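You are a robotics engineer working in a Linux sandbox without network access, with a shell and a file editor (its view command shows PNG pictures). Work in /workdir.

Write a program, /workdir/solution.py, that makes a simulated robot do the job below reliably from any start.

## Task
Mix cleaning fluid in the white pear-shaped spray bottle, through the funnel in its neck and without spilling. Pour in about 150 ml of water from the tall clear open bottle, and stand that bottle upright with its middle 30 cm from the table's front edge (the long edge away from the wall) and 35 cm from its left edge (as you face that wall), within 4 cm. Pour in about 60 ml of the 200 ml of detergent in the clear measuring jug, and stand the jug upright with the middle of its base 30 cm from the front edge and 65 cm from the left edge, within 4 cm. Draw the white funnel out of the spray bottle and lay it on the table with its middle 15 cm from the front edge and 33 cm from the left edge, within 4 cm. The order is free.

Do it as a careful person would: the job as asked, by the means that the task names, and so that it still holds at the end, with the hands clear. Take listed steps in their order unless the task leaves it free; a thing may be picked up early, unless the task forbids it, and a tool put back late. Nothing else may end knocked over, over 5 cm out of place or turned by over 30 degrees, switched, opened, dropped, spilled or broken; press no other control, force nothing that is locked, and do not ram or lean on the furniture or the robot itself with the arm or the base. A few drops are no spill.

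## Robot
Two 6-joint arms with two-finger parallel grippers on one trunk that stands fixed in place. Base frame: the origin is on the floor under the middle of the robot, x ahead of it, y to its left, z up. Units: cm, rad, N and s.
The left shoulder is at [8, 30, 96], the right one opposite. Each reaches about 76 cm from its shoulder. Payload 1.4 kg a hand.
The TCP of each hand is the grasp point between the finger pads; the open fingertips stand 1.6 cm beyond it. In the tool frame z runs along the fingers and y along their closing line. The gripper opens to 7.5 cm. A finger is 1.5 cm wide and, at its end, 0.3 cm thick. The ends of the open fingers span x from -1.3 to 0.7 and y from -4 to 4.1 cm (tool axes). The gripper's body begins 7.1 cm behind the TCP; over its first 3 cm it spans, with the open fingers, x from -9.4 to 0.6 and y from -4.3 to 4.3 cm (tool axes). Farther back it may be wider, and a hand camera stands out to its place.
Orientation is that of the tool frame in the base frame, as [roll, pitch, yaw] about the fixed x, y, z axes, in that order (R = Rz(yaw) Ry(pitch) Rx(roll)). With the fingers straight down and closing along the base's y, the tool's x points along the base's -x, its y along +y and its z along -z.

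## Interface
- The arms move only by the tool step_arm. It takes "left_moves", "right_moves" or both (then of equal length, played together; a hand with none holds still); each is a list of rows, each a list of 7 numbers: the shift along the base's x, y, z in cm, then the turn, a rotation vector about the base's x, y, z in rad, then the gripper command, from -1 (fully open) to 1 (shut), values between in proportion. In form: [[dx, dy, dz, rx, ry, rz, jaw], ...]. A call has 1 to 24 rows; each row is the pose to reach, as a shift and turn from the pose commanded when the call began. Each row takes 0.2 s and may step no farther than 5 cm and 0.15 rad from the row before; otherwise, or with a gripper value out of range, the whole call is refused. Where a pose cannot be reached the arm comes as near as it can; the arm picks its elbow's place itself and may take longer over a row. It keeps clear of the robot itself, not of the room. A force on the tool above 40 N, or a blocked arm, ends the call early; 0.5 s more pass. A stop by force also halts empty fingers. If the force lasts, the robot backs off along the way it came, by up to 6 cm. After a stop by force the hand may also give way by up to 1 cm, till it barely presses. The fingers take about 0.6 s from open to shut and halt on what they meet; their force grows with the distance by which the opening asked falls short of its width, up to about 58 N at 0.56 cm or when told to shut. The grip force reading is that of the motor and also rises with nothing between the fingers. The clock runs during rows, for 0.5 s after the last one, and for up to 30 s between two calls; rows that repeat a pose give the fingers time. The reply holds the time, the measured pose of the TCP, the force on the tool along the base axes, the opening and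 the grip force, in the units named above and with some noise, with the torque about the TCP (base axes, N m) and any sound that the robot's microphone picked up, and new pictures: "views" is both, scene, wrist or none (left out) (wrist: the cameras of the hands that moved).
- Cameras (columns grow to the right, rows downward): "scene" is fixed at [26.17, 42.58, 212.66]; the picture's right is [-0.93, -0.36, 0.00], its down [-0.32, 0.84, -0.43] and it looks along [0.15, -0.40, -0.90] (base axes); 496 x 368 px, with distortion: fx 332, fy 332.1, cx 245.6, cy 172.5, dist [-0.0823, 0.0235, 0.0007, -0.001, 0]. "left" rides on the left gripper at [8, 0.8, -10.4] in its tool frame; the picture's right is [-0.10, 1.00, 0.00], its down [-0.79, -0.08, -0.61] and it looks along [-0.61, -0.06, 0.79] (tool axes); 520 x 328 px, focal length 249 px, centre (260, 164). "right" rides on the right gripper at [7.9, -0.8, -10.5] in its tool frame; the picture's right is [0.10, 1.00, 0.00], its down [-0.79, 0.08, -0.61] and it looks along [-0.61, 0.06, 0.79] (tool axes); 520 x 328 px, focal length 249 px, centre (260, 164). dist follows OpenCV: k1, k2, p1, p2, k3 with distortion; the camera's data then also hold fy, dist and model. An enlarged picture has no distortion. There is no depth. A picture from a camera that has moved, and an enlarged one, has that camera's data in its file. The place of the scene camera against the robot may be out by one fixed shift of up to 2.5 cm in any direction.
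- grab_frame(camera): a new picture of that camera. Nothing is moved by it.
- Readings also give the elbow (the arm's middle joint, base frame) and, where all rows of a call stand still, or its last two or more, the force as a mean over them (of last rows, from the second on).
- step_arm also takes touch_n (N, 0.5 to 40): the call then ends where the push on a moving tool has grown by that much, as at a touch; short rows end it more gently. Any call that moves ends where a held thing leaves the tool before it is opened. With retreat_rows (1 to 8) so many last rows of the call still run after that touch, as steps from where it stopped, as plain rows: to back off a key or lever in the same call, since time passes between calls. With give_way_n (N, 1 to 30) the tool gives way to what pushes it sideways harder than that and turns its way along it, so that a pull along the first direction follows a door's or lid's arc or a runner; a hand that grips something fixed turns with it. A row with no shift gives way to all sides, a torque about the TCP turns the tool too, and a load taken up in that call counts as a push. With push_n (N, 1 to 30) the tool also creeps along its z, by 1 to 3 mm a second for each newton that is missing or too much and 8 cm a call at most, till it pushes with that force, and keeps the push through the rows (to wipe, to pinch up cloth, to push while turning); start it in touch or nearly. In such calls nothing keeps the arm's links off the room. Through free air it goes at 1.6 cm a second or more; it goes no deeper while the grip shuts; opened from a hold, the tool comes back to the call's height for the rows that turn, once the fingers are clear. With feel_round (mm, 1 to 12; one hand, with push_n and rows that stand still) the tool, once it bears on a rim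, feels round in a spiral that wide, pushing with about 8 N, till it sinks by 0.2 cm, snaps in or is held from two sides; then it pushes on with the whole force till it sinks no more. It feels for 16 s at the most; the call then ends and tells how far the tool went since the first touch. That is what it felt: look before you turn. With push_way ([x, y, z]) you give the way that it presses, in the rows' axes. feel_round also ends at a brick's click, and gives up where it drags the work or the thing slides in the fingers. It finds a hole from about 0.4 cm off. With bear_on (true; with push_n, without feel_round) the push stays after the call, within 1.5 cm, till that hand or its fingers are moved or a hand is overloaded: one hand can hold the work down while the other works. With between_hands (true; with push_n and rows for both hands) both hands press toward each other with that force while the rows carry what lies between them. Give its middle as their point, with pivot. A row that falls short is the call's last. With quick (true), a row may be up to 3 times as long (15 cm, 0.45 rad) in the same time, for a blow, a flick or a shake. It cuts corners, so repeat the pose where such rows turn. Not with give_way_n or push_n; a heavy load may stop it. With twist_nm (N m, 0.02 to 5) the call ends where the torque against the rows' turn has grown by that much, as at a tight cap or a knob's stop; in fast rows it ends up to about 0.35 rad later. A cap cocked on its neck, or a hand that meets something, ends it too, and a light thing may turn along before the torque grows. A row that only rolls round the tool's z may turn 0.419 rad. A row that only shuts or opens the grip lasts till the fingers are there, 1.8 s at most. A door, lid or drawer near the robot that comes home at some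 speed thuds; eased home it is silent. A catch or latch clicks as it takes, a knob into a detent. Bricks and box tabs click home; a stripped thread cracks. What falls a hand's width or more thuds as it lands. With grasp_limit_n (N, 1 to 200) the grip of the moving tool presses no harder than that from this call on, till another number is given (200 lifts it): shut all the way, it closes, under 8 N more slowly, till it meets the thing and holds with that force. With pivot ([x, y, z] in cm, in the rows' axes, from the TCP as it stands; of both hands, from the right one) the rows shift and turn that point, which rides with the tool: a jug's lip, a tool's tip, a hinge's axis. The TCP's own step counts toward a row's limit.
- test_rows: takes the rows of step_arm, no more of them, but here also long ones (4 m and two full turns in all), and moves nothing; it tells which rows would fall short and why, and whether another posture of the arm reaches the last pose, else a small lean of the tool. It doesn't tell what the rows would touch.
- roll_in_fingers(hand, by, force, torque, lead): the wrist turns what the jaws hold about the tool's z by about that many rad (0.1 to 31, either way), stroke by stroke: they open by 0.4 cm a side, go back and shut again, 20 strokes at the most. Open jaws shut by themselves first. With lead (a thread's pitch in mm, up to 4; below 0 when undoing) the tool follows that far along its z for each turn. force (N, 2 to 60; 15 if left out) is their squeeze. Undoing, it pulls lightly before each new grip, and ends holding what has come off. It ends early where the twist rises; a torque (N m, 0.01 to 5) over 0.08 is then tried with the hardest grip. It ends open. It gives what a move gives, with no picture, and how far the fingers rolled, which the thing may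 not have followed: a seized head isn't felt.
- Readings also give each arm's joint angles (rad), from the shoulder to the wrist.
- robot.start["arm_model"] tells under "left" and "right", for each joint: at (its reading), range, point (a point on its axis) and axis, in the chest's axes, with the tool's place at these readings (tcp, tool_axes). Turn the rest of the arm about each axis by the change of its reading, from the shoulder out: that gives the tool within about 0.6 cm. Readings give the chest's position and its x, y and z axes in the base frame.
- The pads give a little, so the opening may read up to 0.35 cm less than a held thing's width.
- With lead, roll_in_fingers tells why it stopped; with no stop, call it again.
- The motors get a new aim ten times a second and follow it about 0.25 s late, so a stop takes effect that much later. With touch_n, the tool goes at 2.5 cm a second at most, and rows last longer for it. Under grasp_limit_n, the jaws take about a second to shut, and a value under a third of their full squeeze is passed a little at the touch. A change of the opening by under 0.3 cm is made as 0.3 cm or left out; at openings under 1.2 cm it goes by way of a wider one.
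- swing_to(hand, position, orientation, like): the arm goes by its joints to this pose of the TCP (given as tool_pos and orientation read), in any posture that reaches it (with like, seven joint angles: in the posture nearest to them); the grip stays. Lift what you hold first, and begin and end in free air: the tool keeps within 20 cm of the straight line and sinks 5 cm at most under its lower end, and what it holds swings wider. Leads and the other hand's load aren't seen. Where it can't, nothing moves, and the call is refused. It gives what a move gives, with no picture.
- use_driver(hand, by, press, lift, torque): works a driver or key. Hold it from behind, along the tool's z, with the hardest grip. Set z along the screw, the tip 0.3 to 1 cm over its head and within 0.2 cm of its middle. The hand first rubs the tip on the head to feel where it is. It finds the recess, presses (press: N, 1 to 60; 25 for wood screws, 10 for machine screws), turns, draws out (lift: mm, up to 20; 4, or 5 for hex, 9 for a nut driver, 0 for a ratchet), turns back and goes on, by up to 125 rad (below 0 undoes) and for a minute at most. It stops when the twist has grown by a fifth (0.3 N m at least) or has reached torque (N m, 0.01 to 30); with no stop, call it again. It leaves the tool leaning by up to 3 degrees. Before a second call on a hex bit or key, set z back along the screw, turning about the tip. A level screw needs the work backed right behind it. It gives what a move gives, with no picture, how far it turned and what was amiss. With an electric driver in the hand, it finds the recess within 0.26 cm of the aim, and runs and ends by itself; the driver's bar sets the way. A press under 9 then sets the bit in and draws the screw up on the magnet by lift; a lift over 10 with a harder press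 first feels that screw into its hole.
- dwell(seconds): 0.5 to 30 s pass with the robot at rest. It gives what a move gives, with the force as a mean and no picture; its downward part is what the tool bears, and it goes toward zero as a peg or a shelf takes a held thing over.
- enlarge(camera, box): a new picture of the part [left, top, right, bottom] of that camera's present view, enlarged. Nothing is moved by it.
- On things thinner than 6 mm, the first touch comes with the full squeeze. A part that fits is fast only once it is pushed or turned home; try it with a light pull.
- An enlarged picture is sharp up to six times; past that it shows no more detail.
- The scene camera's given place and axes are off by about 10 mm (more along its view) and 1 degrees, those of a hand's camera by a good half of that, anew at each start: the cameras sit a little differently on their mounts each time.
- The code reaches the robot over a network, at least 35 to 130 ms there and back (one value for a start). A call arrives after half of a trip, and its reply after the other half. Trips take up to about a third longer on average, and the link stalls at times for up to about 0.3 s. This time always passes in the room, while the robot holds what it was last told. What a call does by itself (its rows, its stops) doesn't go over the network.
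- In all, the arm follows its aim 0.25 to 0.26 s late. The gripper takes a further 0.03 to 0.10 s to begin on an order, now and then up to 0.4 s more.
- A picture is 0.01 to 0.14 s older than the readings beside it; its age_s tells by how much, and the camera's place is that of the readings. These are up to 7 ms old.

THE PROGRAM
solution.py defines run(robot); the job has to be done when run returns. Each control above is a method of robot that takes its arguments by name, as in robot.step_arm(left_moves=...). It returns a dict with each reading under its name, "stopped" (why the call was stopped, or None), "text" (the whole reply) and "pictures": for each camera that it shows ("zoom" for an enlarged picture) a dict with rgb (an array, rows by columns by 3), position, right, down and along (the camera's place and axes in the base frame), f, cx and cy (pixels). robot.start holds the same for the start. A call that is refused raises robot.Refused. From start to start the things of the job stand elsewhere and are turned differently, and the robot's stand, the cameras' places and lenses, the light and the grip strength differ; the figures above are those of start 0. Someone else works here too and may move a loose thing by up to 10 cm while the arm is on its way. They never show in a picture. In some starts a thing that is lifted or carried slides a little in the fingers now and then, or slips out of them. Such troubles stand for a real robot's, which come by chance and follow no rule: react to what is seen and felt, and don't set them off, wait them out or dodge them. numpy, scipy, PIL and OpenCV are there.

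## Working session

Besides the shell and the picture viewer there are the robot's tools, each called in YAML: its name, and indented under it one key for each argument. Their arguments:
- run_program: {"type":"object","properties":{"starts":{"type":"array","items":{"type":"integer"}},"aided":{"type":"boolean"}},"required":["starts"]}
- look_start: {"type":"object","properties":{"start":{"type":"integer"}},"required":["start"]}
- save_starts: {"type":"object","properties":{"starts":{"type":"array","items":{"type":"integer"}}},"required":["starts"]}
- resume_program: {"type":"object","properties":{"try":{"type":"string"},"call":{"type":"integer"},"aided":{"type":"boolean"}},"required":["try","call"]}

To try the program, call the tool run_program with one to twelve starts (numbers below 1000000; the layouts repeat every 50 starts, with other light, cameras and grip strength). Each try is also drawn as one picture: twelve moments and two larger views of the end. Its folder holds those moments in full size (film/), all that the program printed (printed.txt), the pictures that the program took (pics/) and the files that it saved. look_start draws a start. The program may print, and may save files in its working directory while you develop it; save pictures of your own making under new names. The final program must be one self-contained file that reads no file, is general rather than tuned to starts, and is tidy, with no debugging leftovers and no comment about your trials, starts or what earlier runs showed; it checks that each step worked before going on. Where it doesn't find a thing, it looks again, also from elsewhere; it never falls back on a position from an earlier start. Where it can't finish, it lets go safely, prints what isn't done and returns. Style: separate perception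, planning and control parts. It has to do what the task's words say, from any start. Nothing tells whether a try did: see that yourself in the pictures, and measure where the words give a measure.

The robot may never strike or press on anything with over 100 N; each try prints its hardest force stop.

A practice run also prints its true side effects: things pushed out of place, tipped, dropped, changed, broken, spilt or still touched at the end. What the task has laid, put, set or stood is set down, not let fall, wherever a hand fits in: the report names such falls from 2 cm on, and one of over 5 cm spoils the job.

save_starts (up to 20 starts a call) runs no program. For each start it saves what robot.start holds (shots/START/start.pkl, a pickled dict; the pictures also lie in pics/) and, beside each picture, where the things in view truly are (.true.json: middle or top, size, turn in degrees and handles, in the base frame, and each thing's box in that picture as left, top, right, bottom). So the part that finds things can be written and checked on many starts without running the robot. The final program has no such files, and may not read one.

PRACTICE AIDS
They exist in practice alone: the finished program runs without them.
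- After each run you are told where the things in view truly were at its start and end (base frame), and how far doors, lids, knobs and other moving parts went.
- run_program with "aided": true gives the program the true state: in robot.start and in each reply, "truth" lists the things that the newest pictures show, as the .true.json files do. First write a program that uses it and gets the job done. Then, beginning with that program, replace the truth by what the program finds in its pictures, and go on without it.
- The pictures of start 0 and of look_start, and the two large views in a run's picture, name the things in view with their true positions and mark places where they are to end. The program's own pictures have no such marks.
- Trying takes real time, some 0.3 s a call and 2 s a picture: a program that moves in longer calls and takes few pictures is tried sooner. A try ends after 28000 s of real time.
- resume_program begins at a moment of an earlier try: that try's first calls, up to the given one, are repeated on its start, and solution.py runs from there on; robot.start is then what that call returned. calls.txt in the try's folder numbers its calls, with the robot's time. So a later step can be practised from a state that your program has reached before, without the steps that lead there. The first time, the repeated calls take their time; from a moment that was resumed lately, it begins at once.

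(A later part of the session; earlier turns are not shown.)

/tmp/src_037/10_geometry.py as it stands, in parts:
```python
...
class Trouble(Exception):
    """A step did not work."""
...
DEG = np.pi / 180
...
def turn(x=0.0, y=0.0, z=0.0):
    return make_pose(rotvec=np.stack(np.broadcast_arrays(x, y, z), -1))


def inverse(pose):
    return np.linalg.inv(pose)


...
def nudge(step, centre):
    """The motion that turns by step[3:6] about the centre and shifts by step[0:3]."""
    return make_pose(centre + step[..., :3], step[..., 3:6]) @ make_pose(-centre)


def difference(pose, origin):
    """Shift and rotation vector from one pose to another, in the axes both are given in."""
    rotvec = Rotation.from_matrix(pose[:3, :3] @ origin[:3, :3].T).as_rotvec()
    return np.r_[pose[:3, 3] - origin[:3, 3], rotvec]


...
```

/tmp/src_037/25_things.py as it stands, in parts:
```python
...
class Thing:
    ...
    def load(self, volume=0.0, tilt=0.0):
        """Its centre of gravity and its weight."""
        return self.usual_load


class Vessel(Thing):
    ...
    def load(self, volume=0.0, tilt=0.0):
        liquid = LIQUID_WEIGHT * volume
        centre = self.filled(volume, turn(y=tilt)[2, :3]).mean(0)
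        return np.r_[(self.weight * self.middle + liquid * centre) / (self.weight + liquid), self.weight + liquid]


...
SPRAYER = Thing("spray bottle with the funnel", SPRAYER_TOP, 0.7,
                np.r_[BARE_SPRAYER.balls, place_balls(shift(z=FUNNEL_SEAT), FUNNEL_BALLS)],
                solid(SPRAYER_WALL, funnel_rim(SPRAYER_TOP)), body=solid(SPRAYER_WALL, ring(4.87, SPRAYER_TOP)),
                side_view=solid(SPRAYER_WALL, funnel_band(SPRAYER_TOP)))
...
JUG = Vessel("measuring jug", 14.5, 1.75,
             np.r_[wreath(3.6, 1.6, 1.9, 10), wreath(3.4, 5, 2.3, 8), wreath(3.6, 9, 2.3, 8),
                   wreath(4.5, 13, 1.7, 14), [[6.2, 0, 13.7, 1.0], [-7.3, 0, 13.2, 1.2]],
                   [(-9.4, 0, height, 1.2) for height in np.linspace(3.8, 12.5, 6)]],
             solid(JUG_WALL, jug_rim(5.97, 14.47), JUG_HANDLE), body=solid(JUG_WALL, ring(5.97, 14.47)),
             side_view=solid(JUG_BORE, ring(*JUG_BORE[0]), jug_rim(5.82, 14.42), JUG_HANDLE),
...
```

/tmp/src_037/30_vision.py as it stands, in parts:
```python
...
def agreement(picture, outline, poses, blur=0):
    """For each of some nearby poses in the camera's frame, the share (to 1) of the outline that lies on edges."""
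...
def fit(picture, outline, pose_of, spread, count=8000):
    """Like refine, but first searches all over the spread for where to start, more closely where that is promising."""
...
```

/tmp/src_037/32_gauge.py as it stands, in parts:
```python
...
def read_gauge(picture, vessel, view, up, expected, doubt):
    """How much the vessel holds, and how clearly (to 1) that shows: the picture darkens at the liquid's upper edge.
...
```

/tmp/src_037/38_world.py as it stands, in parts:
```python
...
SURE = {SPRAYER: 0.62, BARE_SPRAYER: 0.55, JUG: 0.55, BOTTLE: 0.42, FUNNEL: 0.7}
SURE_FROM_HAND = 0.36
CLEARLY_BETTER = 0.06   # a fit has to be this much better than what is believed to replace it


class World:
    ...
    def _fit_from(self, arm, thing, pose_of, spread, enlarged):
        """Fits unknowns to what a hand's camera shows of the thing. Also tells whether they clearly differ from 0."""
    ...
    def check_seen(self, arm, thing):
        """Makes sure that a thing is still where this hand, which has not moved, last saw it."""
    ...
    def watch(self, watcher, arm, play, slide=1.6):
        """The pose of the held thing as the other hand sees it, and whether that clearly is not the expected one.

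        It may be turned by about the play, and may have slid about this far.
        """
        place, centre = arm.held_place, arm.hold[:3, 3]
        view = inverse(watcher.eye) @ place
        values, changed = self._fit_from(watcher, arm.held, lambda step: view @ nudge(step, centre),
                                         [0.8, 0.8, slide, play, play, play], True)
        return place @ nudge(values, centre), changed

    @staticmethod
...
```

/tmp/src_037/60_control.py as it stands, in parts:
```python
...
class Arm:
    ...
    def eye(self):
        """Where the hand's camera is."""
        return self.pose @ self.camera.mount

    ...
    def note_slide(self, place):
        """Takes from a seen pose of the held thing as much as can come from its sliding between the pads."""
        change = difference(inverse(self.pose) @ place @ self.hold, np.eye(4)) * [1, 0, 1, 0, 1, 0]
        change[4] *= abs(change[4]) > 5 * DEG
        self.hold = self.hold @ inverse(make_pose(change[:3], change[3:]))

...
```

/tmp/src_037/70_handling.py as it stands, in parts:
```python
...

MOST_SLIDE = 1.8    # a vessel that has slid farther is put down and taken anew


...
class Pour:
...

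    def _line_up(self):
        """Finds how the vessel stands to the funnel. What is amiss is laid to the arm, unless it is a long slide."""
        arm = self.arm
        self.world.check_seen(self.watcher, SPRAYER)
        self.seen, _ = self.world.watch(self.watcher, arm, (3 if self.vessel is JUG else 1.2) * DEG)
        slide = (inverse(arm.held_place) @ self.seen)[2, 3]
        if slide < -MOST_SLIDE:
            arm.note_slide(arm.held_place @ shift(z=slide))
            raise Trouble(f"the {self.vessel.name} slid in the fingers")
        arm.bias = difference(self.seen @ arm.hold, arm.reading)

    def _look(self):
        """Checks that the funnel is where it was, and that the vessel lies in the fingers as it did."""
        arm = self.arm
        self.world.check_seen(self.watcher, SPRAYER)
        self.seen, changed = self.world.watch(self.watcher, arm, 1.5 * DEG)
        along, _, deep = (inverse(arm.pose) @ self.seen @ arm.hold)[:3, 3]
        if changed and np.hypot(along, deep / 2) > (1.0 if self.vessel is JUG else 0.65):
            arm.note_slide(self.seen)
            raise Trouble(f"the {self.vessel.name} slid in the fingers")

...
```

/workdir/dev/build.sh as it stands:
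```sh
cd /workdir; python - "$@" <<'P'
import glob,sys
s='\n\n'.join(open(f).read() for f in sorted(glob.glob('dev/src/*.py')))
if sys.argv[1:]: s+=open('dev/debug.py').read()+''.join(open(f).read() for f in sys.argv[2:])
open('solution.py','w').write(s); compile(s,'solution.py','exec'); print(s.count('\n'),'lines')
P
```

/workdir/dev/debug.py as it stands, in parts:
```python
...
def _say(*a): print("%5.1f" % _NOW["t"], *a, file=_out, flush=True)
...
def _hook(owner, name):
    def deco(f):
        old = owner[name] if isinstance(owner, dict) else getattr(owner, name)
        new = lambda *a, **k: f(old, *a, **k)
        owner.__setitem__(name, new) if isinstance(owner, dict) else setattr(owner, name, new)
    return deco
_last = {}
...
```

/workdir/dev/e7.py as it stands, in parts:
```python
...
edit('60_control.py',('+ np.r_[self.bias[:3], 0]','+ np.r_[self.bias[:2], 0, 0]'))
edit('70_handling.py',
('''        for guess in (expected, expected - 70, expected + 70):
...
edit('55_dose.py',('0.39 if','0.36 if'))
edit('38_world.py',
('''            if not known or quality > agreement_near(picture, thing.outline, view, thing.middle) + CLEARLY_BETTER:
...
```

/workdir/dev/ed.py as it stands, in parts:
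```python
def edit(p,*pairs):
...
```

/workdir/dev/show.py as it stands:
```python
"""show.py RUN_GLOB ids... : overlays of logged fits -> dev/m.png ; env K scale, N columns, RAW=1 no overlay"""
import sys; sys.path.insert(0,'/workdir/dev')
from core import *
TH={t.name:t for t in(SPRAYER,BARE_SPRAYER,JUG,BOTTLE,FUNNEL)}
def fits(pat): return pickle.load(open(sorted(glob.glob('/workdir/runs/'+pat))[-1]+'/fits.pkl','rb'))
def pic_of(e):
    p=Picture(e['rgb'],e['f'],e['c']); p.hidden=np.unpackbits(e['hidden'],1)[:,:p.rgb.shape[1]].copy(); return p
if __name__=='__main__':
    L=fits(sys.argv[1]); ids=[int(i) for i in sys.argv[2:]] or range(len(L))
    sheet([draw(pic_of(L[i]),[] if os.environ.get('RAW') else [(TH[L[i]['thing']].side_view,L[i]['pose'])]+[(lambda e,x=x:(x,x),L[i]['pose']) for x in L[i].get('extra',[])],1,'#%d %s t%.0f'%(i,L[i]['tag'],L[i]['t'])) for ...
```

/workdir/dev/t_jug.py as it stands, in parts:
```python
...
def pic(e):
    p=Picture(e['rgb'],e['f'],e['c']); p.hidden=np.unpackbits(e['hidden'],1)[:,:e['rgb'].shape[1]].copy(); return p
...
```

View /workdir/dev/m.png

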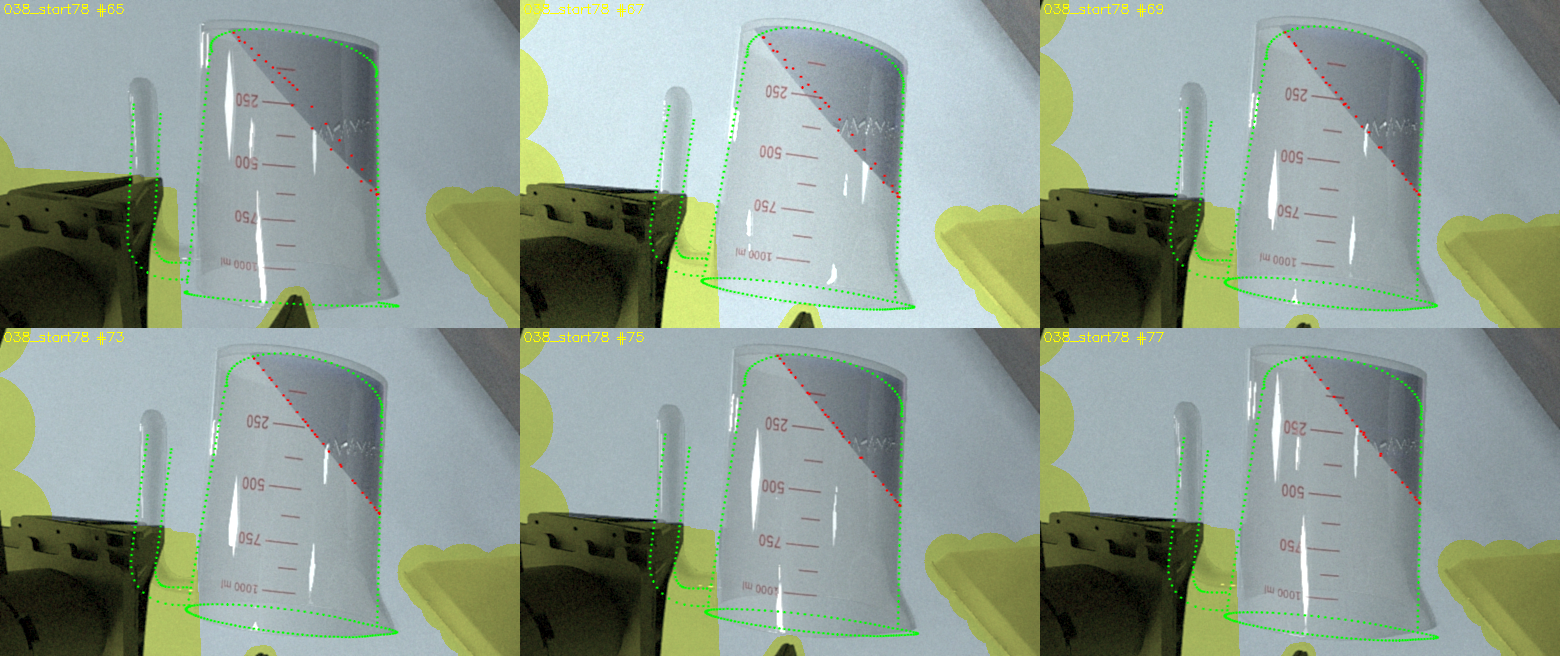

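```bash
cd /workdir/dev; cat t_jug2.py; sed -n 60,181p src/30_vision.py; grep -n "JUG" -B2 -A12 src/25_things.py | sed -n 1,110p
```

```text
from t_jug import *
M={'A':JUG.side_view,'B':joined(JUG.side_view,revolved(JUG_WALL))}
def two(d):
    L=pickle.load(open(d+'/fits.pkl','rb')); G=[e for e in L if 'gauge' in e and e['thing']=='measuring jug']; R={k:[] for k in ['0',*M]}
    for e in G:
        p=pic(e); view,up,ex,db=e['gauge']; R['0'].append((read_gauge(p,JUG,view,up,ex,db)[0],agreement(p,JUG.side_view,view[None])[0]))
        f=lambda s:view@nudge(s,JUG.middle)
        for k,m in M.items():
            x,q=fit(p,m,f,np.array([.5,1,.5,2*DEG,2*DEG,3*DEG]),3000); v2=f(x); up2=v2[:3,:3].T@view[:3,:3]@up
            R[k].append((read_gauge(p,JUG,v2,up2,ex,db)[0],q))
    return d[-12:],{k:np.array(v) for k,v in R.items()}
if __name__=='__main__':
    from multiprocessing import Pool
    for d,R in Pool(os.cpu_count()).map(two,sorted(glob.glob('/workdir/runs/03[2378]_start*'))):
        print(d,'%.0f q%.2f'%(R['0'][0,0],R['0'][:,1].min()),*['| %s q%.2f '%(k,R[k][:,1].min())+' '.join('%+.0f'%x for x in R[k][:,0]-R['0'][:,0]) for k in M])
    along = unit(picture.project(apply(poses, points + 0.05 * tangents)) - pixels)
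    return pixels, along[..., ::-1] * [1, -1]


def agreement(picture, outline, poses, blur=0):
    """For each of some nearby poses in the camera's frame, the share (to 1) of the outline that lies on edges."""
    points, tangents = outline(inverse(poses[::len(poses) // 50 + 1])[:, :3, 3].mean(0))
    if blur:
        points, tangents = points[::2], tangents[::2]
    scores = []
    for part in np.array_split(poses, len(poses) // 1500 + 1):
        pixels, normals = trace(picture, part, points, tangents)
        field = sample(picture.field(blur), pixels)
        x, y = normals[..., 0], normals[..., 1]
        match = np.maximum(field[..., 0] * (x * x - y * y) + field[..., 1] * 2 * x * y, -0.3)
        shown = picture.shows(pixels)
        scores.append((match * shown).mean(1) / (0.9 * shown.mean(1) + 0.1))
    return np.concatenate(scores)


def nearest_edges(picture, pixels, normals, reach):
    """How far along each normal the likeliest edge lies, and how much it is to be trusted."""
    steps = np.arange(-reach - 1, reach + 1.25, 0.5)
    probes = pixels[:, None] + steps[:, None] * normals[:, None]
    aside = (normals[:, ::-1] * [1.5, -1.5])[:, None]
    xx, xy, yy = np.moveaxis(sum(sample(picture.tensor, probes + k * aside) for k in (-1, 0, 1)) / 3, -1, 0)
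    x, y = normals[:, :1], normals[:, 1:]
    across = np.maximum(xx * x * x + 2 * xy * x * y + yy * y * y, 0)
    trust = np.maximum(2 * across - xx - yy, 0) / (xx + yy + 5 * picture.grain)
    strength = ndimage.gaussian_filter1d(np.sqrt(across), 0.8, axis=1)
    before, at, after = strength[:, :-2], strength[:, 1:-1], strength[:, 2:]
    steps, trust = steps[1:-1], trust[:, 1:-1] * ((at >= before) & (at > after))
    best = np.arange(len(pixels)), (trust * at ** 0.25 * np.exp(-(steps / reach) ** 2)).argmax(1)
    fraction = (after - before)[best] / np.maximum((2 * at - before - after)[best], 1e-6) / 4
    return steps[best[1]] + np.clip(fraction, -0.25, 0.25), trust[best] ** 2 * picture.shows(pixels)


def refine(picture, outline, pose_of, start, spread, reaches=(8, 5, 3, 2, 2)):
    """Pulls an outline onto the edges of a picture.

    pose_of maps unknowns to the outline's pose in the camera's frame; they are expected within
    their spread of zero. Returns the unknowns and the agreement reached.
    """
    values, spread = np.array(start, float), np.asarray(spread, float)
    for reach in reaches:
        pose = pose_of(values)
        points, tangents = outline(inverse(pose)[:3, 3])
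        pixels, normals = trace(picture, pose, points, tangents)
        offsets, trust = nearest_edges(picture, pixels, normals, reach)
        varied = picture.project(apply(pose_of(values + 0.01 * np.diag(spread)), points))
        slopes = dot(varied - pixels, normals) / 0.01
        step = np.zeros(len(values))
        for _ in range(4):
            weights = trust / (1 + ((step @ slopes - offsets) / (0.4 * reach)) ** 2) / (1.5 + 0.3 * reach) ** 2
            weighted = slopes * weights
            step = np.linalg.solve(weighted @ slopes.T + np.eye(len(values)), weighted @ offsets - values / spread)
        values += step * spread
    return values, agreement(picture, outline, pose_of(values)[None])[0]


def agreement_near(picture, outline, view, centre):
    """The agreement of an outline at this pose in the camera's frame, give or take a little."""
    return refine(picture, outline, lambda step: view @ nudge(step, centre), np.zeros(6),
                  [0.12] * 3 + [0.4 * DEG] * 3, (4, 3, 2))[1]


def share_shown(picture, outline, view):
    """How much of an outline, at this pose in the camera's frame, is neither hidden nor out of the picture."""
    return picture.shows(picture.project(apply(view, outline(inverse(view)[:3, 3])[0]))).mean()


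def best_apart(scores, places, count, distance):
    """Indices of the best scores whose places lie at least this far from each other."""
    scores, chosen = scores.copy(), []
    while len(chosen) < count and np.isfinite(scores.max()):
        chosen.append(scores.argmax())
        scores[np.linalg.norm(places - places[chosen[-1]], axis=1) < distance] = -np.inf
    return chosen


def fit(picture, outline, pose_of, spread, count=8000):
    """Like refine, but first searches all over the spread for where to start, more closely where that is promising."""
    rng = np.random.default_rng(0)
    draws = np.r_[np.zeros((1, len(spread))), rng.normal(0, 1.2, (count, len(spread)))]
    promise = agreement(picture, outline, pose_of(draws * spread), 6) - 0.0004 * dot(draws, draws)
    draws = np.r_[draws, rng.normal(np.repeat(draws[np.argsort(-promise)[:40]], 100, 0), 0.3)]
    poses = pose_of(draws * spread)
    scores = agreement(picture, outline, poses, 2.5) - 0.001 * dot(draws, draws)
    middle = outline(inverse(poses[0])[:3, 3])[0].mean(0)
    fits = [refine(picture, outline, pose_of, draws[index] * spread, spread, (10, 7, 5, 3, 2, 2))
            for index in best_apart(scores, apply(poses, middle), 6, 0.6)]
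    return max(fits, key=lambda each: each[1] - 0.004 * np.sum((each[0] / spread) ** 2))


def find_on_table(picture, camera, thing, spots):
    """The best place for the thing, at rest on one of these (x, y) spots, and how well it fits."""
    view, eye = inverse(camera), camera[:3, 3]
    blocks = np.unique((spots - spots.min(0)) // 16, axis=0, return_inverse=True)[1].ravel()
    groups = [shift(*spots[blocks == block].T, TABLE_HEIGHT) @ rest
              for block in range(blocks.max() + 1) for rest in thing.rests]
    scores = np.concatenate([agreement(picture, thing.body, view @ group, 1.5) for group in groups])
    places = np.concatenate(groups)

    def settle(place, outline, reaches):
        middle = apply(place, thing.middle)
        values, quality = refine(picture, outline, lambda step: view @ nudge(step, middle) @ place,
                                 np.zeros(6), [3, 3, 0.25, 0.6 * DEG, 0.6 * DEG, 20 * DEG], reaches)
        ray = middle + values[:3] - eye
        return nudge(np.r_[values[:3] - ray * values[2] / ray[2], 0, 0, values[5]], middle) @ place, quality

    fits = []
    for index in best_apart(scores, places[:, :3, 3], 8, 1.2):
        place, quality = settle(places[index], thing.body, (6, 4, 2))
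        if not thing.round:
            turned = place @ turn(z=np.arange(0, 360, 3) * DEG)
            marks = [agreement(picture, thing.outline, view @ each[None], 1)[0] for each in turned]
            place, quality = settle(turned[np.argmax(marks)], thing.outline, (4, 3, 2))
        quality *= min(1.0, 2 * share_shown(picture, thing.outline, view @ place))
        fits.append((place, quality))
        if quality > 0.75:
            break
    return max(fits, key=lambda each: each[1])
150-                bore=[(2.75, 1.5), (2.75, 19.0), (2.0, 20.3), (2.0, 22.9)], usual_fill=270)
151-
152:JUG_WALL = [(0, 0), (4.75, 0), (5.05, 0.35), (5.95, 14.2)]
153:JUG_BORE = [(4.78, 0.45), (5.76, 14.4)]
154:JUG_HANDLE = bent_bar([(-6.2, 13.22), (-7.8, 13.33), (-8.5, 13.2), (-9.1, 12.8), (-9.5, 12.2), (-9.63, 11.5),
155-                       (-9.3, 3.4)], 1.05, 2.25)
156:JUG = Vessel("measuring jug", 14.5, 1.75,
157-             np.r_[wreath(3.6, 1.6, 1.9, 10), wreath(3.4, 5, 2.3, 8), wreath(3.6, 9, 2.3, 8),
158-                   wreath(4.5, 13, 1.7, 14), [[6.2, 0, 13.7, 1.0], [-7.3, 0, 13.2, 1.2]],
159-                   [(-9.4, 0, height, 1.2) for height in np.linspace(3.8, 12.5, 6)]],
160:             solid(JUG_WALL, jug_rim(5.97, 14.47), JUG_HANDLE), body=solid(JUG_WALL, ring(5.97, 14.47)),
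161:             side_view=solid(JUG_BORE, ring(*JUG_BORE[0]), jug_rim(5.82, 14.42), JUG_HANDLE),
162:             bore=JUG_BORE, usual_fill=200)
163-
164-
165-def table_outline(eye):
166-    """The table's silhouette. Its frame lies at the front left corner of the top; x points to the wall."""
167-    corners = np.array([(0, 0, 0), (0, -TABLE_WIDTH, 0), (TABLE_DEPTH, -TABLE_WIDTH, 0), (TABLE_DEPTH, 0, 0)])
168-    edges = []
169-    for start, end in zip(corners, np.roll(corners, -1, 0)):
170-        along = unit(end - start)
171-        drop = TABLE_THICKNESS * UP * (np.cross(along, UP) @ (eye - start) > 0)
172-        edges.append(curve([start + 5 * along - drop, end - 5 * along - drop], 1.0))
173-    return joined(*edges)(eye)
174-
```

```bash
cd /workdir/dev; cat t_jug.py | head -30; cat sh.py; cat > t_jug3.py <<'E'
from t_jug import *
def three(a):
    d,i=a
    L=pickle.load(open(d+'/fits.pkl','rb')); e=L[i]
    p=pic(e); view,up,ex,db=e['gauge']; out=[]
    f=lambda s:view@nudge(s,JUG.middle)
    for sp in ([1,3,1,8*DEG,3*DEG,8*DEG],[.6,2,.6,5*DEG,2*DEG,5*DEG]):
        x,q=fit(p,JUG.side_view,f,np.array(sp),12000); v2=f(x); up2=v2[:3,:3].T@view[:3,:3]@up
        out.append('q%.2f %s %s vol %.0f'%(q,x[:3].round(2),(x[3:]/DEG).round(1),read_gauge(p,JUG,v2,up2,ex,db)[0]))
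    return i,out,v2
if __name__=='__main__':
    from multiprocessing import Pool
    R=Pool(os.cpu_count()).map(three,[('/workdir/runs/038_start78',i) for i in range(65,78,2)])
    for i,o,_ in R: print(i,*o,sep=' | ')
    L=pickle.load(open('/workdir/runs/038_start78/fits.pkl','rb'))
    for i,o,v in R: L[i]['pose']=v; L[i].pop('extra',None)
    os.makedirs('/workdir/runs/tmp_78',exist_ok=True); pickle.dump(L,open('/workdir/runs/tmp_78/fits.pkl','wb'))
E
time python t_jug3.py; cd ..; N=3 python dev/sh.py tmp_78:62,63,64,65,69,77
```

```text
import sys; sys.path.insert(0,'/workdir/dev')
from core import *
import glob
def pic(e):
    p=Picture(e['rgb'],e['f'],e['c']); p.hidden=np.unpackbits(e['hidden'],1)[:,:e['rgb'].shape[1]].copy(); return p
def one(d):
    L=pickle.load(open(d+'/fits.pkl','rb')); G=[(i,e) for i,e in enumerate(L) if 'gauge' in e and e['thing']=='measuring jug']; o=d[-12:]
    for i,e in (G[0],G[-1]):
        p=pic(e); view,up,ex,db=e['gauge']; q0=agreement(p,JUG.side_view,view[None])[0]; v0=read_gauge(p,JUG,view,up,ex,db)[0]
        f=lambda s:view@nudge(s,JUG.middle)
        x,q=fit(p,JUG.side_view,f,np.array([1,2.5,1,3*DEG,3*DEG,4*DEG])); v2=f(x); up2=v2[:3,:3].T@view[:3,:3]@up
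        dist=lambda v:np.linalg.norm(apply(v,JUG.middle))
        o+=' | #%d q%.2f>%.2f v%.0f>%.0f d%.0f%+.1f'%(i,q0,q,v0,read_gauge(p,JUG,v2,up2,ex,db)[0],dist(view),dist(v2)-dist(view))
    return o
if __name__=='__main__':
    from multiprocessing import Pool
    print(*Pool(os.cpu_count()).map(one,sorted(glob.glob('/workdir/runs/03[2378]_start*'))),sep='\n')
import sys; sys.path.insert(0,'/workdir/dev')
from show import *
ims=[]
for a in sys.argv[1:]:
    pat,ids=a.split(':'); L=fits(pat); ids=[int(i) for i in ids.split(',')]
    ims+=[draw(pic_of(L[i]),[] if os.environ.get('RAW') else [(TH[L[i]['thing']].side_view,L[i]['pose'])]+[(lambda e,x=x:(x,x),L[i]['pose']) for x in L[i].get('extra',[])],1,'%s #%d'%(pat,i)) for i in ids]
sheet(ims,int(os.environ.get('N',3)),k=float(os.environ.get('K',1)))
65 | q0.64 [-0.01  0.1  -0.68] [13.5 -2.5  2.2] vol 210 | q0.63 [-0.01  0.08 -0.67] [13.2 -2.3  2.2] vol 209
67 | q0.51 [-0.03  0.13 -0.58] [ 7.6 -1.3  1.9] vol 218 | q0.66 [ 0.1   0.46 -0.12] [11.6 -2.6  2.9] vol 202
69 | q0.67 [ 0.1   0.75 -0.18] [16.9 -3.4  3.8] vol 199 | q0.45 [0.15 0.96 0.14] [-0.7  0.2  3.5] vol 177
71 | q0.67 [ 0.09  0.74 -0.16] [17.2 -3.5  4. ] vol 186 | q0.47 [0.14 0.92 0.13] [-0.2  0.1  4.1] vol 168
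73 | q0.62 [ 0.33  1.3  -0.2 ] [16.  -4.1  4.3] vol 189 | q0.61 [0.14 0.72 0.09] [11.9 -1.9  3.1] vol 154
75 | q0.64 [ 0.05  0.47 -0.41] [16.8 -3.1  2.7] vol 148 | q0.61 [ 0.06  0.48 -0.27] [14.6 -2.3  2.6] vol 141
77 | q0.57 [-0.    0.35 -0.67] [19.7 -2.9  2.3] vol 137 | q0.48 [ 0.12  0.74 -0.27] [ 8.1 -0.5  3.2] vol 125
real	0m8.207s
user	0m14.168s
sys	0m1.091s
```

View /workdir/dev/m.png

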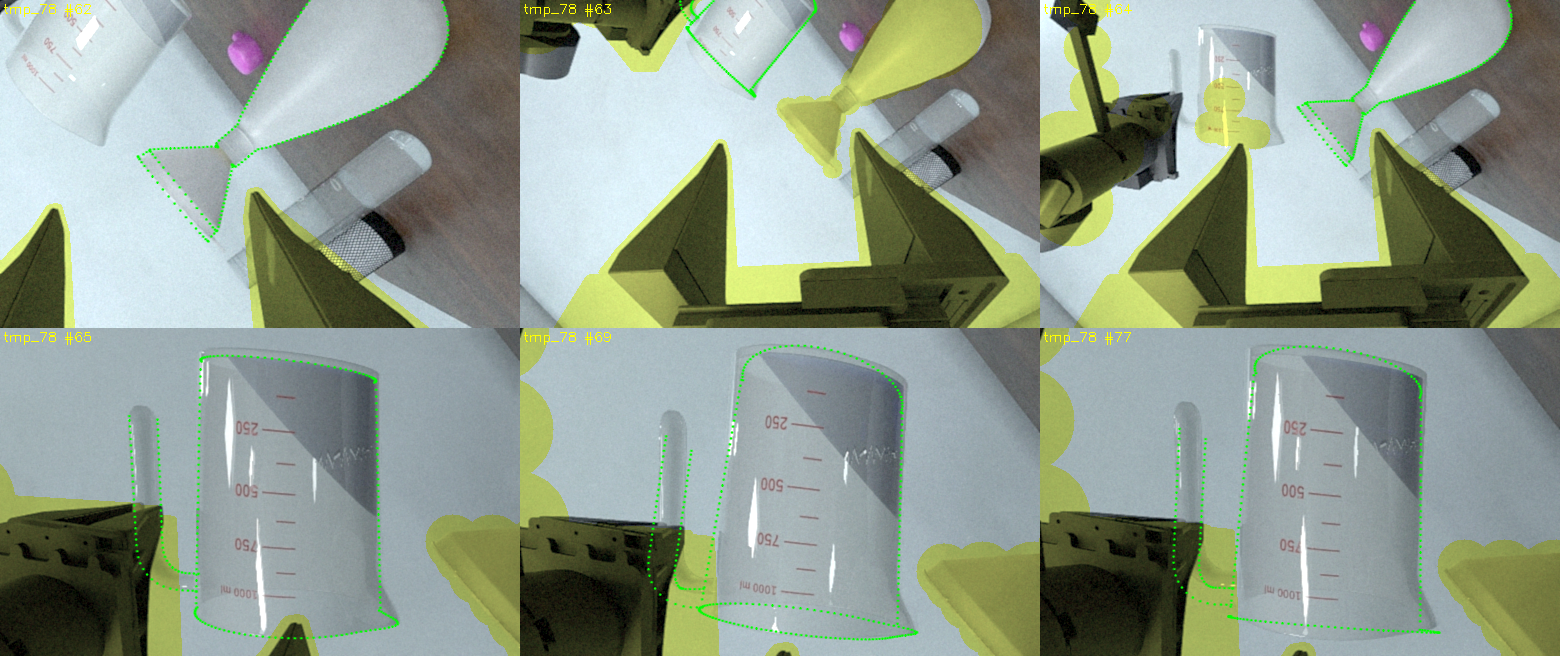

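```bash
cd /workdir/dev; sed -n 1,74p ../runs/038_start78/debug.txt | grep -E "sight|calib|watch|stance|shut|TROUBLE|DOSE" | cut -c1-170; for d in ../runs/03[378]_start*; do echo -n "$(basename $d): "; grep -B3 "GAUGE J" $d/debug.txt | head -4 | grep -E "sight|watch J" | sed -E 's/.*(bias|in tool)/\1/' | tr '\n' ' '; echo; done
```

```text
  3.2 calibrate left q0.96 [ 0.1 -0.3  0. ] [ 0.2 -0.1 -0. ]
  7.8 calibrate right q0.96 [-0.8 -0.2  0.8] [ 0.1 -0.3 -0. ]
 14.3 sight left W #0 q0.79/0.79/-0.02 surprise 4.74 bias [ 3.3 -0.1 -2.3] [4.2 7.6 0.2]
 17.2 sight left W #1 q0.71/0.71/0.62 surprise 0.45 bias [ 3.7 -0.3 -2.5] [4.3 8.  0.2]
 20.9 sight left W #2 q0.80/0.80/0.43 surprise 1.14 bias [ 4.5 -1.  -2.9] [3.8 8.4 0.1]
 25.1 sight left W #3 q0.82/0.82/0.81 surprise 0.13 bias [ 4.4 -0.9 -3.1] [3.6 8.1 0.1]
 31.5 shut left W 5.61 [ 56.8  11.4 103.8] az-19 pitch11 off [ 0.2 -0.1  0.1] [ 0.  -0.2  0.1] trim [ 0.3 -0.  -0. ] [ 0.3  0.  -0.2]
 42.3 stance [32. 18.] eye [ 39. -38. 114.]
 47.2 sight right S #5 q0.55/0.60/0.19 surprise 2.08 bias [ 2.8 -1.7  1.1] [-1.5 -4.2  1.8]
 47.2 watch W #6 q0.69/0.64/0.11 in tool [0.5 0.9 0.4] [-0.4  0.   2.5] 
 52.8 watch W #8 q0.53/0.59/0.14 in tool [-1.   1.2  0. ] [-0.4 -2.1  1.9] 
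 60.6 watch W #10 q0.71/0.68/0.33 in tool [ 0.6 -0.5  0.1] [-0.3  1.9  1.3] 
 65.7 watch W #12 q0.53/0.59/0.57 in tool [-0.1  0.3 -0.1] [-0.3  0.3  1.5] 
 65.7 DOSE fill 274.9 c0.88
 86.5 watch W #14 q0.56/0.60/0.36 in tool [ 0.2  0.6 -0.1] [-0.3 -0.5  1.9] 
 95.1 watch W #16 q0.71/0.64/0.15 in tool [ 0.7 -0.5 -0.1] [-0.3 -0.2  1.4] 
100.8 watch W #18 q0.55/0.59/0.20 in tool [ 0.1  0.3 -0.8] [-0.3 -3.9  1.6] 
100.8 DOSE aimed 79.9 79.77272056268917 left 277.7 c0.85 poured -2.7 lag 1.9
122.1 watch W #20 q0.51/0.58/0.18 in tool [ 0.   0.6 -0.6] [-0.3 -4.1  1.4] 
130.8 watch W #22 q0.69/0.61/0.17 in tool [ 0.8 -0.6 -0.3] [-0.3 -2.4  1.5] 
136.6 watch W #24 q0.50/0.60/0.19 in tool [ 0.2  0.2 -0.8] [-0.3 -4.   1.6] 
136.6 DOSE aimed 82.7 82.59917861070878 left 252.6 c0.83 poured 22.3 lag 3.6
158.3 watch W #26 q0.54/0.56/0.14 in tool [-0.   0.9 -0.8] [-0.4 -3.5  2.2] 
166.9 watch W #28 q0.70/0.70/0.25 in tool [ 0.8 -0.7 -0.1] [-0.4 -2.2  1.9] 
172.6 watch W #30 q0.46/0.58/0.20 in tool [-0.   0.2 -0.7] [-0.2 -4.2  1.1] 
172.6 DOSE aimed 86.0 86.09040375458297 left 164.8 c0.97 poured 110.1 lag 2.9
194.8 watch W #32 q0.55/0.61/0.17 in tool [ 0.8  0.1 -0.2] [-0.3 -3.7  1.7] 
194.8 TROUBLE the water bottle slid in the fingers
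226.2 sight left W #33 q0.74/0.74/0.07 surprise 1.34 bias [ 3.9  0.2 -2.7] [3.7 7.2 0.4]
229.2 sight left W #34 q0.69/0.69/0.68 surprise 0.10 bias [ 3.8  0.2 -2.7] [4.1 7.1 0.4]
232.9 sight left W #35 q0.82/0.82/0.48 surprise 1.18 bias [ 4.6 -0.6 -3.2] [3.7 7.9 0.2]
235.9 sight left W #36 q0.82/0.82/0.81 surprise 0.17 bias [ 4.6 -0.6 -3.3] [3.3 7.7 0.2]
241.8 shut left W 5.54 [ 56.8  11.3 103.9] az-19 pitch10 off [-0.1  0.1  0.2] [0.3 0.1 0.1] trim [ 0.4 -0.   0.1] [ 0.2 -0.2  0. ]
247.0 stance [-112.  -24.] eye [ 29. -19. 104.]
251.5 sight right S #38 q0.76/0.78/0.23 surprise 2.24 bias [ 1.  -2.1  0.7] [ 1.6 -2.4  0.9]
251.5 watch W #39 q0.72/0.75/0.65 in tool [-0.3 -0.9 -0. ] [ 0.1  0.4 -0.8] 
256.2 watch W #41 q0.83/0.86/0.23 in tool [-0.5 -1.  -0.9] [-0.1  3.5  0.6] 
264.5 watch W #43 q0.68/0.66/0.06 in tool [-0.2  0.8  1.4] [ 0.3 -3.1 -1.2] 
269.5 watch W #45 q0.81/0.82/0.33 in tool [ 0.3 -0.  -0.3] [ 0.  -3.3 -0.2] 
269.5 DOSE fill 137.0 c0.99
291.2 watch W #47 q0.79/0.82/0.28 in tool [ 0.3 -0.2 -0.2] [ 0.  -3.4 -0.1] 
300.8 watch W #49 q0.58/0.57/0.05 in tool [0.4 0.8 1.2] [ 0.3 -6.3 -1.2] 
306.8 watch W #51 q0.81/0.81/0.27 in tool [ 0.4 -0.1 -0.4] [ 0.  -4.6 -0.2] 
306.8 DOSE aimed 84.1 83.9162040964791 left 131.0 c0.92 poured 144.0 lag -0.9
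033_start28: bias [ 3.6  1.8 -2.5] [6.9 3.7 1.2] in tool [-0.5  0.3  0.2] [ 1.1  1.6 -1.9] tilt 0.4/2 err [-0.6  0.  -0.1] in tool [-1.1  0.8  1.1] [-5.5  3.1 -3. ] tilt 44.6/45 err [ 0.  -0.5 -0.4] 
033_start36: bias [ 1.8  1.8 -0.2] [2.1 0.3 0.1] in tool [ 0.5 -0.3 -0. ] [ 0.8  1.6 -2.3] tilt 0.7/2 err [-0.1  0.7  0.9] in tool [0.1 0.3 1.4] [-5.   1.  -5.3] tilt 44.4/48 err [-0.3  0.8  0.7] 
033_start37: bias [ 1.3 -0.1 -1.4] [4.8 2.1 0.1] in tool [0.2 0.2 0. ] [ 0.3  2.2 -1.3] tilt 0.1/2 err [-0.3  0.3  0.2] in tool [-0.2  0.5  1.1] [-2.6 -0.4 -2.1] tilt 44.8/46 err [-0.2  0.1  0.3] 
033_start38: bias [-0.1  2.2 -0. ] [1.4 0.1 0.5] in tool [0.5 1.3 0.4] [ 1.   5.1 -2.9] tilt 0.4/6 err [-0.6 -0.8  0.9] in tool [-1.   1.   2.1] [-6.3  4.8 -5.9] tilt 44.5/48 err [-0.8 -0.5  0.4] 
033_start39: bias [0.2 3.1 0.6] [-2.9 -0.5  1.3] in tool [ 0.3  0.5 -0.6] [-0.2  2.5 -2.1] tilt 0.6/2 err [0.2 0.4 0.2] in tool [-0.6  0.4  0.2] [-4.2  1.9 -4.4] tilt 44.5/47 err [0.6 0.4 0.1] 
037_start100: bias [-1.1 -1.2  1.2] [ 0.7 -2.5 -0.2] in tool [-0.2 -0.4  0. ] [ 1.2  1.2 -3.1]  in tool [-0.4  0.1  1.6] [-4.9  1.6 -6.6]  
037_start102: bias [-1.1  1.3  0.4] [ 1.2 -1.2  0.1] in tool [-0.3 -0.2 -0.1] [ 0.8  1.5 -1.8]  in tool [-0.2  0.3  0.6] [-1.2  1.3 -3.6]  
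037_start103: bias [ 1.7  1.1 -0.9] [-2.4  5.   1.5] in tool [-0.4 -0.1  0.2] [-1.4 -1.4  1.8]  in tool [-0.6 -0.5 -0. ] [-1.1 -2.1  1.2]  
037_start105: in tool [ 0.4 -0.   0.1] [ 0.7  0.8 -2. ]  in tool [0.2 0.7 1.2] [-5.1  0.4 -4.4]  
037_start106: bias [ 2.6 -0.8  0.1] [ 1.1 -0.  -0.8] in tool [ 0.2 -0.3 -0.4] [ 0.8  3.2 -2.3]  in tool [-0.2 -0.1  0.8] [-6.5  4.6 -4.6]  
037_start108: bias [ 3.9 -0.  -1. ] [ 4.   1.1 -0.2] in tool [-0.3 -0.3  0.6] [ 1.1  0.3 -1.9]  in tool [-0.7  0.2  2.3] [-5.3  0.3 -5.4]  
037_start109: bias [ 2.2  0.2 -0.4] [-0.3  2.   1.3] in tool [-0.1  0.2  1.2] [1.9 0.1 1.1]  in tool [-0.1 -0.5  1.5] [ 2.2 -0.9 -0.1]  
037_start111: bias [-2.  -3.   2.1] [-5.3 -2.2 -0.2] in tool [ 0.2 -0.3 -0.4] [ 0.6  1.3 -3. ]  in tool [0.3 0.2 0. ] [-2.5  1.4 -4.1]  
037_start112: bias [ 0.9 -0.2  0.8] [-1.9 -0.9  0.3] in tool [0.1 0.5 0.3] [ 0.9  0.6 -2.1]  in tool [-0.7  1.1  0.9] [-1.7  0.  -4.5]  
037_start114: bias [ 0.7 -2.5  0.7] [ 1.4 -1.2 -0.8] in tool [ 0.1 -0.3 -0.5] [ 0.3  2.3 -1.8]  in tool [-0.1 -0.   1.4] [-4.2  0.2 -3. ]  
037_start115: bias [ 1.4  1.2 -0.1] [-0.4  2.2  0.5] in tool [ 0.5  0.1 -0.5] [ 0.6  3.8 -3. ]  in tool [0.3 0.  0.6] [-1.2  3.3 -5.3]  
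037_start117: bias [3.5 0.3 0. ] [ 1.1 -0.4  0.8] in tool [ 0.5  0.2 -1. ] [-0.3  1.6 -2.4]  in tool [-0.5  0.5  0.2] [-3.4  0.9 -4.5]  
038_start104: bias [ 1.4 -0.5 -0.3] [-2.   3.1  0.4] in tool [-0.1  0.2  0.5] [-0.4  0.3  0.1]  in tool [-0.2 -0.1  1. ] [ 0.2 -0.3  1.1]  
038_start109: bias [ 1.7  0.4 -0.2] [0.5 1.4 0.9] in tool [0.  0.4 0.9] [-0.9 -0.9  0.3]  in tool [ 0.2 -0.2  0.4] [-0.6 -1.  -0.2]  
038_start118: bias [ 1.9  3.6 -0.1] [0.3 1.1 0.4] in tool [0.1 0.3 0.8] [4.  2.6 3.4]  in tool [-0.   0.1  0.3] [3.3 5.4 4.3]  
038_start120: bias [ 1.7  1.1 -0.5] [1.7 0.8 0.7] in tool [ 0.2 -0.  -0.8] [-0.4  1.4 -1.3]  in tool [-0.3  0.1  0.9] [-6.2  0.2 -2.9]  
038_start123: bias [ 3.4  0.7 -0.4] [1.9 0.9 0.3] in tool [ 0.6  0.3 -0.6] [ 0.   2.6 -2.1]  in tool [0.4 0.3 0.7] [-3.4  4.3 -2.3]  
038_start124: bias [ 0.4 -1.7  0.3] [ 0.1 -0.1 -0.3] in tool [ 0.1  0.3 -0.1] [ 0.1  2.7 -1.2]  in tool [-0.7  0.3  0.6] [-4.5 -2.7 -2.3]  
038_start125: bias [-0.6 -0.4  0.5] [ 4.7 -2.4 -0.6] in tool [-0.1  0.1 -0. ] [ 1.   2.1 -2.2]  in tool [-0.4  0.2  0.7] [-3.2  2.6 -3.3]  
038_start126: bias [0.1 0.8 0.2] [ 0.8 -0.6  0.1] in tool [-0.3  0.   0.9] [-0.6  1.1 -2.6]  in tool [-0.5  0.4  0.9] [-2.6  1.3 -2.4]  
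038_start127: bias [-2.6  1.4  1.7] [-1.7 -3.1  0.5] in tool [ 0.7  0.2 -0.7] [-0.7  1.8 -0.9]  in tool [-0.1  0.1  1. ] [-2.8  0.8 -3.8]  
038_start130: bias [ 1.5  2.9 -0.3] [-0.5  0.5  0.7] in tool [0.4 0.4 0.1] [ 0.3  2.3 -1.4]  in tool [-0.4  0.7  1.2] [-2.5 -1.4 -4.2]  
038_start61: in tool [ 0.8 -0.  -0.8] [-0.4  2.2 -2.3]  in tool [-0.1  0.4  0.5] [-4.3  3.4 -5.4]  
038_start78: in tool [-0.6  0.5  0.6] [-0.6  6.6 -2.8]  
```

```bash
cd /workdir/dev; grep -n "def note_slide" -A12 src/60_control.py; grep -n "def present_grip" -A10 src/60_control.py; grep -n "def jug_grips\|def handle_grips\|def grips" -A22 src/50_planning.py | head -60; grep -n "def difference" -A6 src/10_geometry.py; grep -n "def nudge" -A8 src/10_geometry.py
cat > t_jug3.py <<'E'
from t_jug import *
C=np.array([-9.5,0,8.])
def three(a):
    d,i=a
    L=pickle.load(open(d+'/fits.pkl','rb')); e=L[i]
    p=pic(e); view,up,ex,db=e['gauge']; q0=agreement(p,JUG.side_view,view[None])[0]; v0=read_gauge(p,JUG,view,up,ex,db)[0]
    base=view@nudge(np.r_[0,0,0,-5*DEG*('78' in d),0,0],C)
    f=lambda s:base@nudge(s,C); out=[]
    for play in (3,1.5):
        sp=np.array([.8,.8,1.6,(play+9)*DEG,play*DEG,play*DEG])
        x,q=fit(p,JUG.side_view,f,sp); v2=f(x); up2=v2[:3,:3].T@view[:3,:3]@up
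        out.append('q%.2f>%.2f %s vol %.0f>%.0f'%(q0,q,(x[3:]/DEG).round(0),v0,read_gauge(p,JUG,v2,up2,ex,db)[0]))
    return d[-12:],i,out
if __name__=='__main__':
    from multiprocessing import Pool
    jobs=[('/workdir/runs/038_start78',i) for i in range(65,78,2)]
    for d in sorted(glob.glob('/workdir/runs/038_start1*')):
        L=pickle.load(open(d+'/fits.pkl','rb')); jobs.append((d,[i for i,e in enumerate(L) if 'gauge' in e and e['thing']=='measuring jug'][0]))
    for d,i,o in Pool(os.cpu_count()).map(three,jobs): print(d,i,*o,sep=' | ')
E
time python t_jug3.py
```

```text
218:    def note_slide(self, place):
219-        """Takes from a seen pose of the held thing as much as can come from its sliding between the pads."""
220-        change = difference(inverse(self.pose) @ place @ self.hold, np.eye(4)) * [1, 0, 1, 0, 1, 0]
221-        change[4] *= abs(change[4]) > 5 * DEG
222-        self.hold = self.hold @ inverse(make_pose(change[:3], change[3:]))
223-
224-    def let_go(self, opening):
225-        self.held = None
226-        self.set_opening(opening)
227-        with suppress(Trouble):
228-            self._send([self.sent] * 2)
229-        if self.opening < opening - 0.8:
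230-            self._send([self.sent] * 2)
236:    def present_grip(self):
237-        """The grip, put right for how the thing lies in the fingers now."""
238-        return self.grip._replace(way=self.hold @ inverse(self.grip.way[-1]) @ self.grip.way)
94:def difference(pose, origin):
95-    """Shift and rotation vector from one pose to another, in the axes both are given in."""
96-    rotvec = Rotation.from_matrix(pose[:3, :3] @ origin[:3, :3].T).as_rotvec()
97-    return np.r_[pose[:3, 3] - origin[:3, 3], rotvec]
98-
99-
100-def moved(pose, origin):
89:def nudge(step, centre):
90-    """The motion that turns by step[3:6] about the centre and shifts by step[0:3]."""
91-    return make_pose(centre + step[..., :3], step[..., 3:6]) @ make_pose(-centre)
92-
93-
94-def difference(pose, origin):
95-    """Shift and rotation vector from one pose to another, in the axes both are given in."""
96-    rotvec = Rotation.from_matrix(pose[:3, :3] @ origin[:3, :3].T).as_rotvec()
97-    return np.r_[pose[:3, 3] - origin[:3, 3], rotvec]
/038_start78 | 65 | q0.41>0.63 [19. -3.  2.] vol 175>211 | q0.41>0.63 [18. -2.  2.] vol 175>210
/038_start78 | 67 | q0.46>0.66 [18. -4.  2.] vol 182>209 | q0.46>0.51 [14. -1.  1.] vol 182>225
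/038_start78 | 69 | q0.41>0.67 [22. -4.  4.] vol 171>199 | q0.41>0.63 [20. -3.  3.] vol 171>194
/038_start78 | 71 | q0.44>0.67 [22. -4.  4.] vol 159>187 | q0.44>0.63 [20. -2.  3.] vol 159>185
/038_start78 | 73 | q0.42>0.67 [21. -3.  3.] vol 141>167 | q0.42>0.64 [19. -2.  2.] vol 141>162
/038_start78 | 75 | q0.37>0.64 [22. -3.  3.] vol 119>149 | q0.37>0.59 [21. -3.  2.] vol 119>146
/038_start78 | 77 | q0.33>0.60 [26. -4.  3.] vol 102>142 | q0.33>0.58 [26. -3.  2.] vol 102>141
038_start104 | 40 | q0.77>0.78 [ 0. -0. -0.] vol 191>192 | q0.77>0.77 [ 0. -0. -0.] vol 191>193
038_start109 | 37 | q0.75>0.75 [ 0.  0. -0.] vol 201>201 | q0.75>0.75 [ 0.  0. -0.] vol 201>201
038_start118 | 39 | q0.77>0.77 [-0.  0. -0.] vol 197>197 | q0.77>0.77 [-0.  0. -0.] vol 197>197
038_start120 | 42 | q0.84>0.83 [ 0. -0.  0.] vol 205>205 | q0.84>0.83 [ 0. -0.  0.] vol 205>205
038_start123 | 56 | q0.73>0.72 [ 1. -0.  0.] vol 206>210 | q0.73>0.72 [ 1. -0.  0.] vol 206>210
038_start124 | 38 | q0.71>0.78 [ 4. -1.  1.] vol 201>204 | q0.71>0.77 [ 3. -1.  1.] vol 201>204
038_start125 | 44 | q0.77>0.77 [ 0. -0.  1.] vol 202>203 | q0.77>0.76 [ 0. -0.  0.] vol 202>203
038_start126 | 45 | q0.80>0.80 [0. 0. 0.] vol 202>202 | q0.80>0.80 [0. 0. 0.] vol 202>202
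038_start127 | 61 | q0.76>0.76 [0. 0. 0.] vol 202>201 | q0.76>0.76 [0. 0. 0.] vol 202>201
038_start130 | 53 | q0.74>0.74 [0. 0. 0.] vol 203>203 | q0.74>0.74 [0. 0. 0.] vol 203>203
real	0m22.789s
user	0m41.039s
sys	0m1.981s
```

```bash
cd /workdir/dev; cp -r src /tmp/src_038; python - <<'E'
from ed import edit
edit('38_world.py',
('''SURE_FROM_HAND = 0.36
''','''SURE_FROM_HAND = 0.36
SURE_ENLARGED = 0.58
'''),
('''        It may be turned by about the play, and may have slid about this far.
        """
        place, centre = arm.held_place, arm.hold[:3, 3]
        view = inverse(watcher.eye) @ place
        values, changed = self._fit_from(watcher, arm.held, lambda step: view @ nudge(step, centre),
                                         [0.8, 0.8, slide, play, play, play], True)
        return place @ nudge(values, centre), changed
''','''        It may be turned by about the play, and may have slid about this far. Where that fits poorly,
        it is also looked for as if it had turned a long way between the pads.
        """
        outline, place, centre = arm.held.side_view, arm.held_place, arm.hold[:3, 3]
        view = inverse(watcher.eye) @ place

        def pose_of(step):
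            return view @ nudge(step, centre)

        values, changed = self._fit_from(watcher, arm.held, pose_of, [0.8, 0.8, slide, play, play, play], True)
        picture = watcher.camera.latest
        quality = agreement(picture, outline, pose_of(values)[None])[0]
        if quality < SURE_ENLARGED:
            spread = np.r_[0.8, 0.8, slide, (3 + 9 * np.abs(arm.hold[:3, 1])) * DEG]
            turned, quality_turned = fit(picture, outline, pose_of, spread)
            if quality_turned > quality + 2 * CLEARLY_BETTER:
                values, changed = turned, True
        return place @ nudge(values, centre), changed
'''))
edit('70_handling.py',
('''MOST_SLIDE = 1.8    # a vessel that has slid farther is put down and taken anew
''','''# A vessel that has slid or turned farther than this in the fingers is put down and taken anew.
MOST_SLIDE = 1.8
MOST_TURN = 10 * DEG
'''),
('''    def _line_up(self):
''','''    def _watch(self, play):
        """Checks that the funnel is where it was, and returns how far the vessel has clearly shifted, in tool axes."""
        arm = self.arm
        self.world.check_seen(self.watcher, SPRAYER)
        self.seen, changed = self.world.watch(self.watcher, arm, play)
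        change = changed * difference(inverse(arm.pose) @ self.seen @ arm.hold, np.eye(4))
        if abs(change[4]) > MOST_TURN:
            arm.note_slide(self.seen)
            raise Trouble(f"the {self.vessel.name} turned in the fingers")
        return change[:3]

    def _line_up(self):
'''),
('''        self.world.check_seen(self.watcher, SPRAYER)
        self.seen, _ = self.world.watch(self.watcher, arm, (3 if self.vessel is JUG else 1.2) * DEG)
''','''        self._watch((3 if self.vessel is JUG else 1.2) * DEG)
'''),
('''        """Checks that the funnel is where it was, and that the vessel lies in the fingers as it did."""
        arm = self.arm
        self.world.check_seen(self.watcher, SPRAYER)
        self.seen, changed = self.world.watch(self.watcher, arm, 1.5 * DEG)
        along, _, deep = (inverse(arm.pose) @ self.seen @ arm.hold)[:3, 3]
        if changed and np.hypot(along, deep / 2) > (1.0 if self.vessel is JUG else 0.65):
            arm.note_slide(self.seen)
''','''        """Checks that the vessel lies in the fingers as it did."""
        along, _, deep = self._watch(1.5 * DEG)
        if np.hypot(along, deep / 2) > (1.0 if self.vessel is JUG else 0.65):
            self.arm.note_slide(self.seen)
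'''))
E
grep -n "MOST_TURN" src/*.py; cat x_jug.py; awk 'length>120' src/*.py
cat > x_turn.py <<'E'

@_hook(Hands, "lift")
def _(old, self, arm, *a):
    old(self, arm, *a)
@_hook(Pour, "run")
def _(old, self):
    if self.vessel is JUG and not _last.get("turned"):
        _last["turned"] = True; s = 1 if int(self.world.places[SPRAYER][0, 3] * 10) % 2 else -1
        self.arm.hold = self.arm.hold @ turn(y=s * 16 * DEG); _say("INJECT turn", s)
    return old(self)
E
bash build.sh dev dev/x_jug.py dev/x_turn.py
```

```text
src/70_handling.py:7:MOST_TURN = 10 * DEG
src/70_handling.py:239:        if abs(change[4]) > MOST_TURN:

TRIES = 1
@_hook(Job, "due")
def _(old, self): return [t for t in old(self) if t is JUG]
@_hook(Job, "free_hands")
def _(old, self): raise SystemExit
@_hook(globals(), "run")
def _(old, robot):
    with suppress(SystemExit): old(robot)
2401 lines
```

```bash
cd /workdir/dev; cat > x_turn.py <<'E'

@_hook(Job, "due")
def _(old, self): return [t for t in old(self) if t is JUG]
@_hook(Job, "check_place")
def _(old, self, thing): return thing is JUG and old(self, thing)
@_hook(Pour, "run")
def _(old, self):
    if self.vessel is JUG and not _last.get("turned"):
        _last["turned"] = True; s = 1 if int(self.world.places[SPRAYER][0, 3] * 10) % 2 else -1
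        self.arm.hold = self.arm.hold @ turn(y=s * 16 * DEG); _say("INJECT turn", s)
    return old(self)
E
bash build.sh dev dev/x_turn.py
```

```text
2393 lines
```

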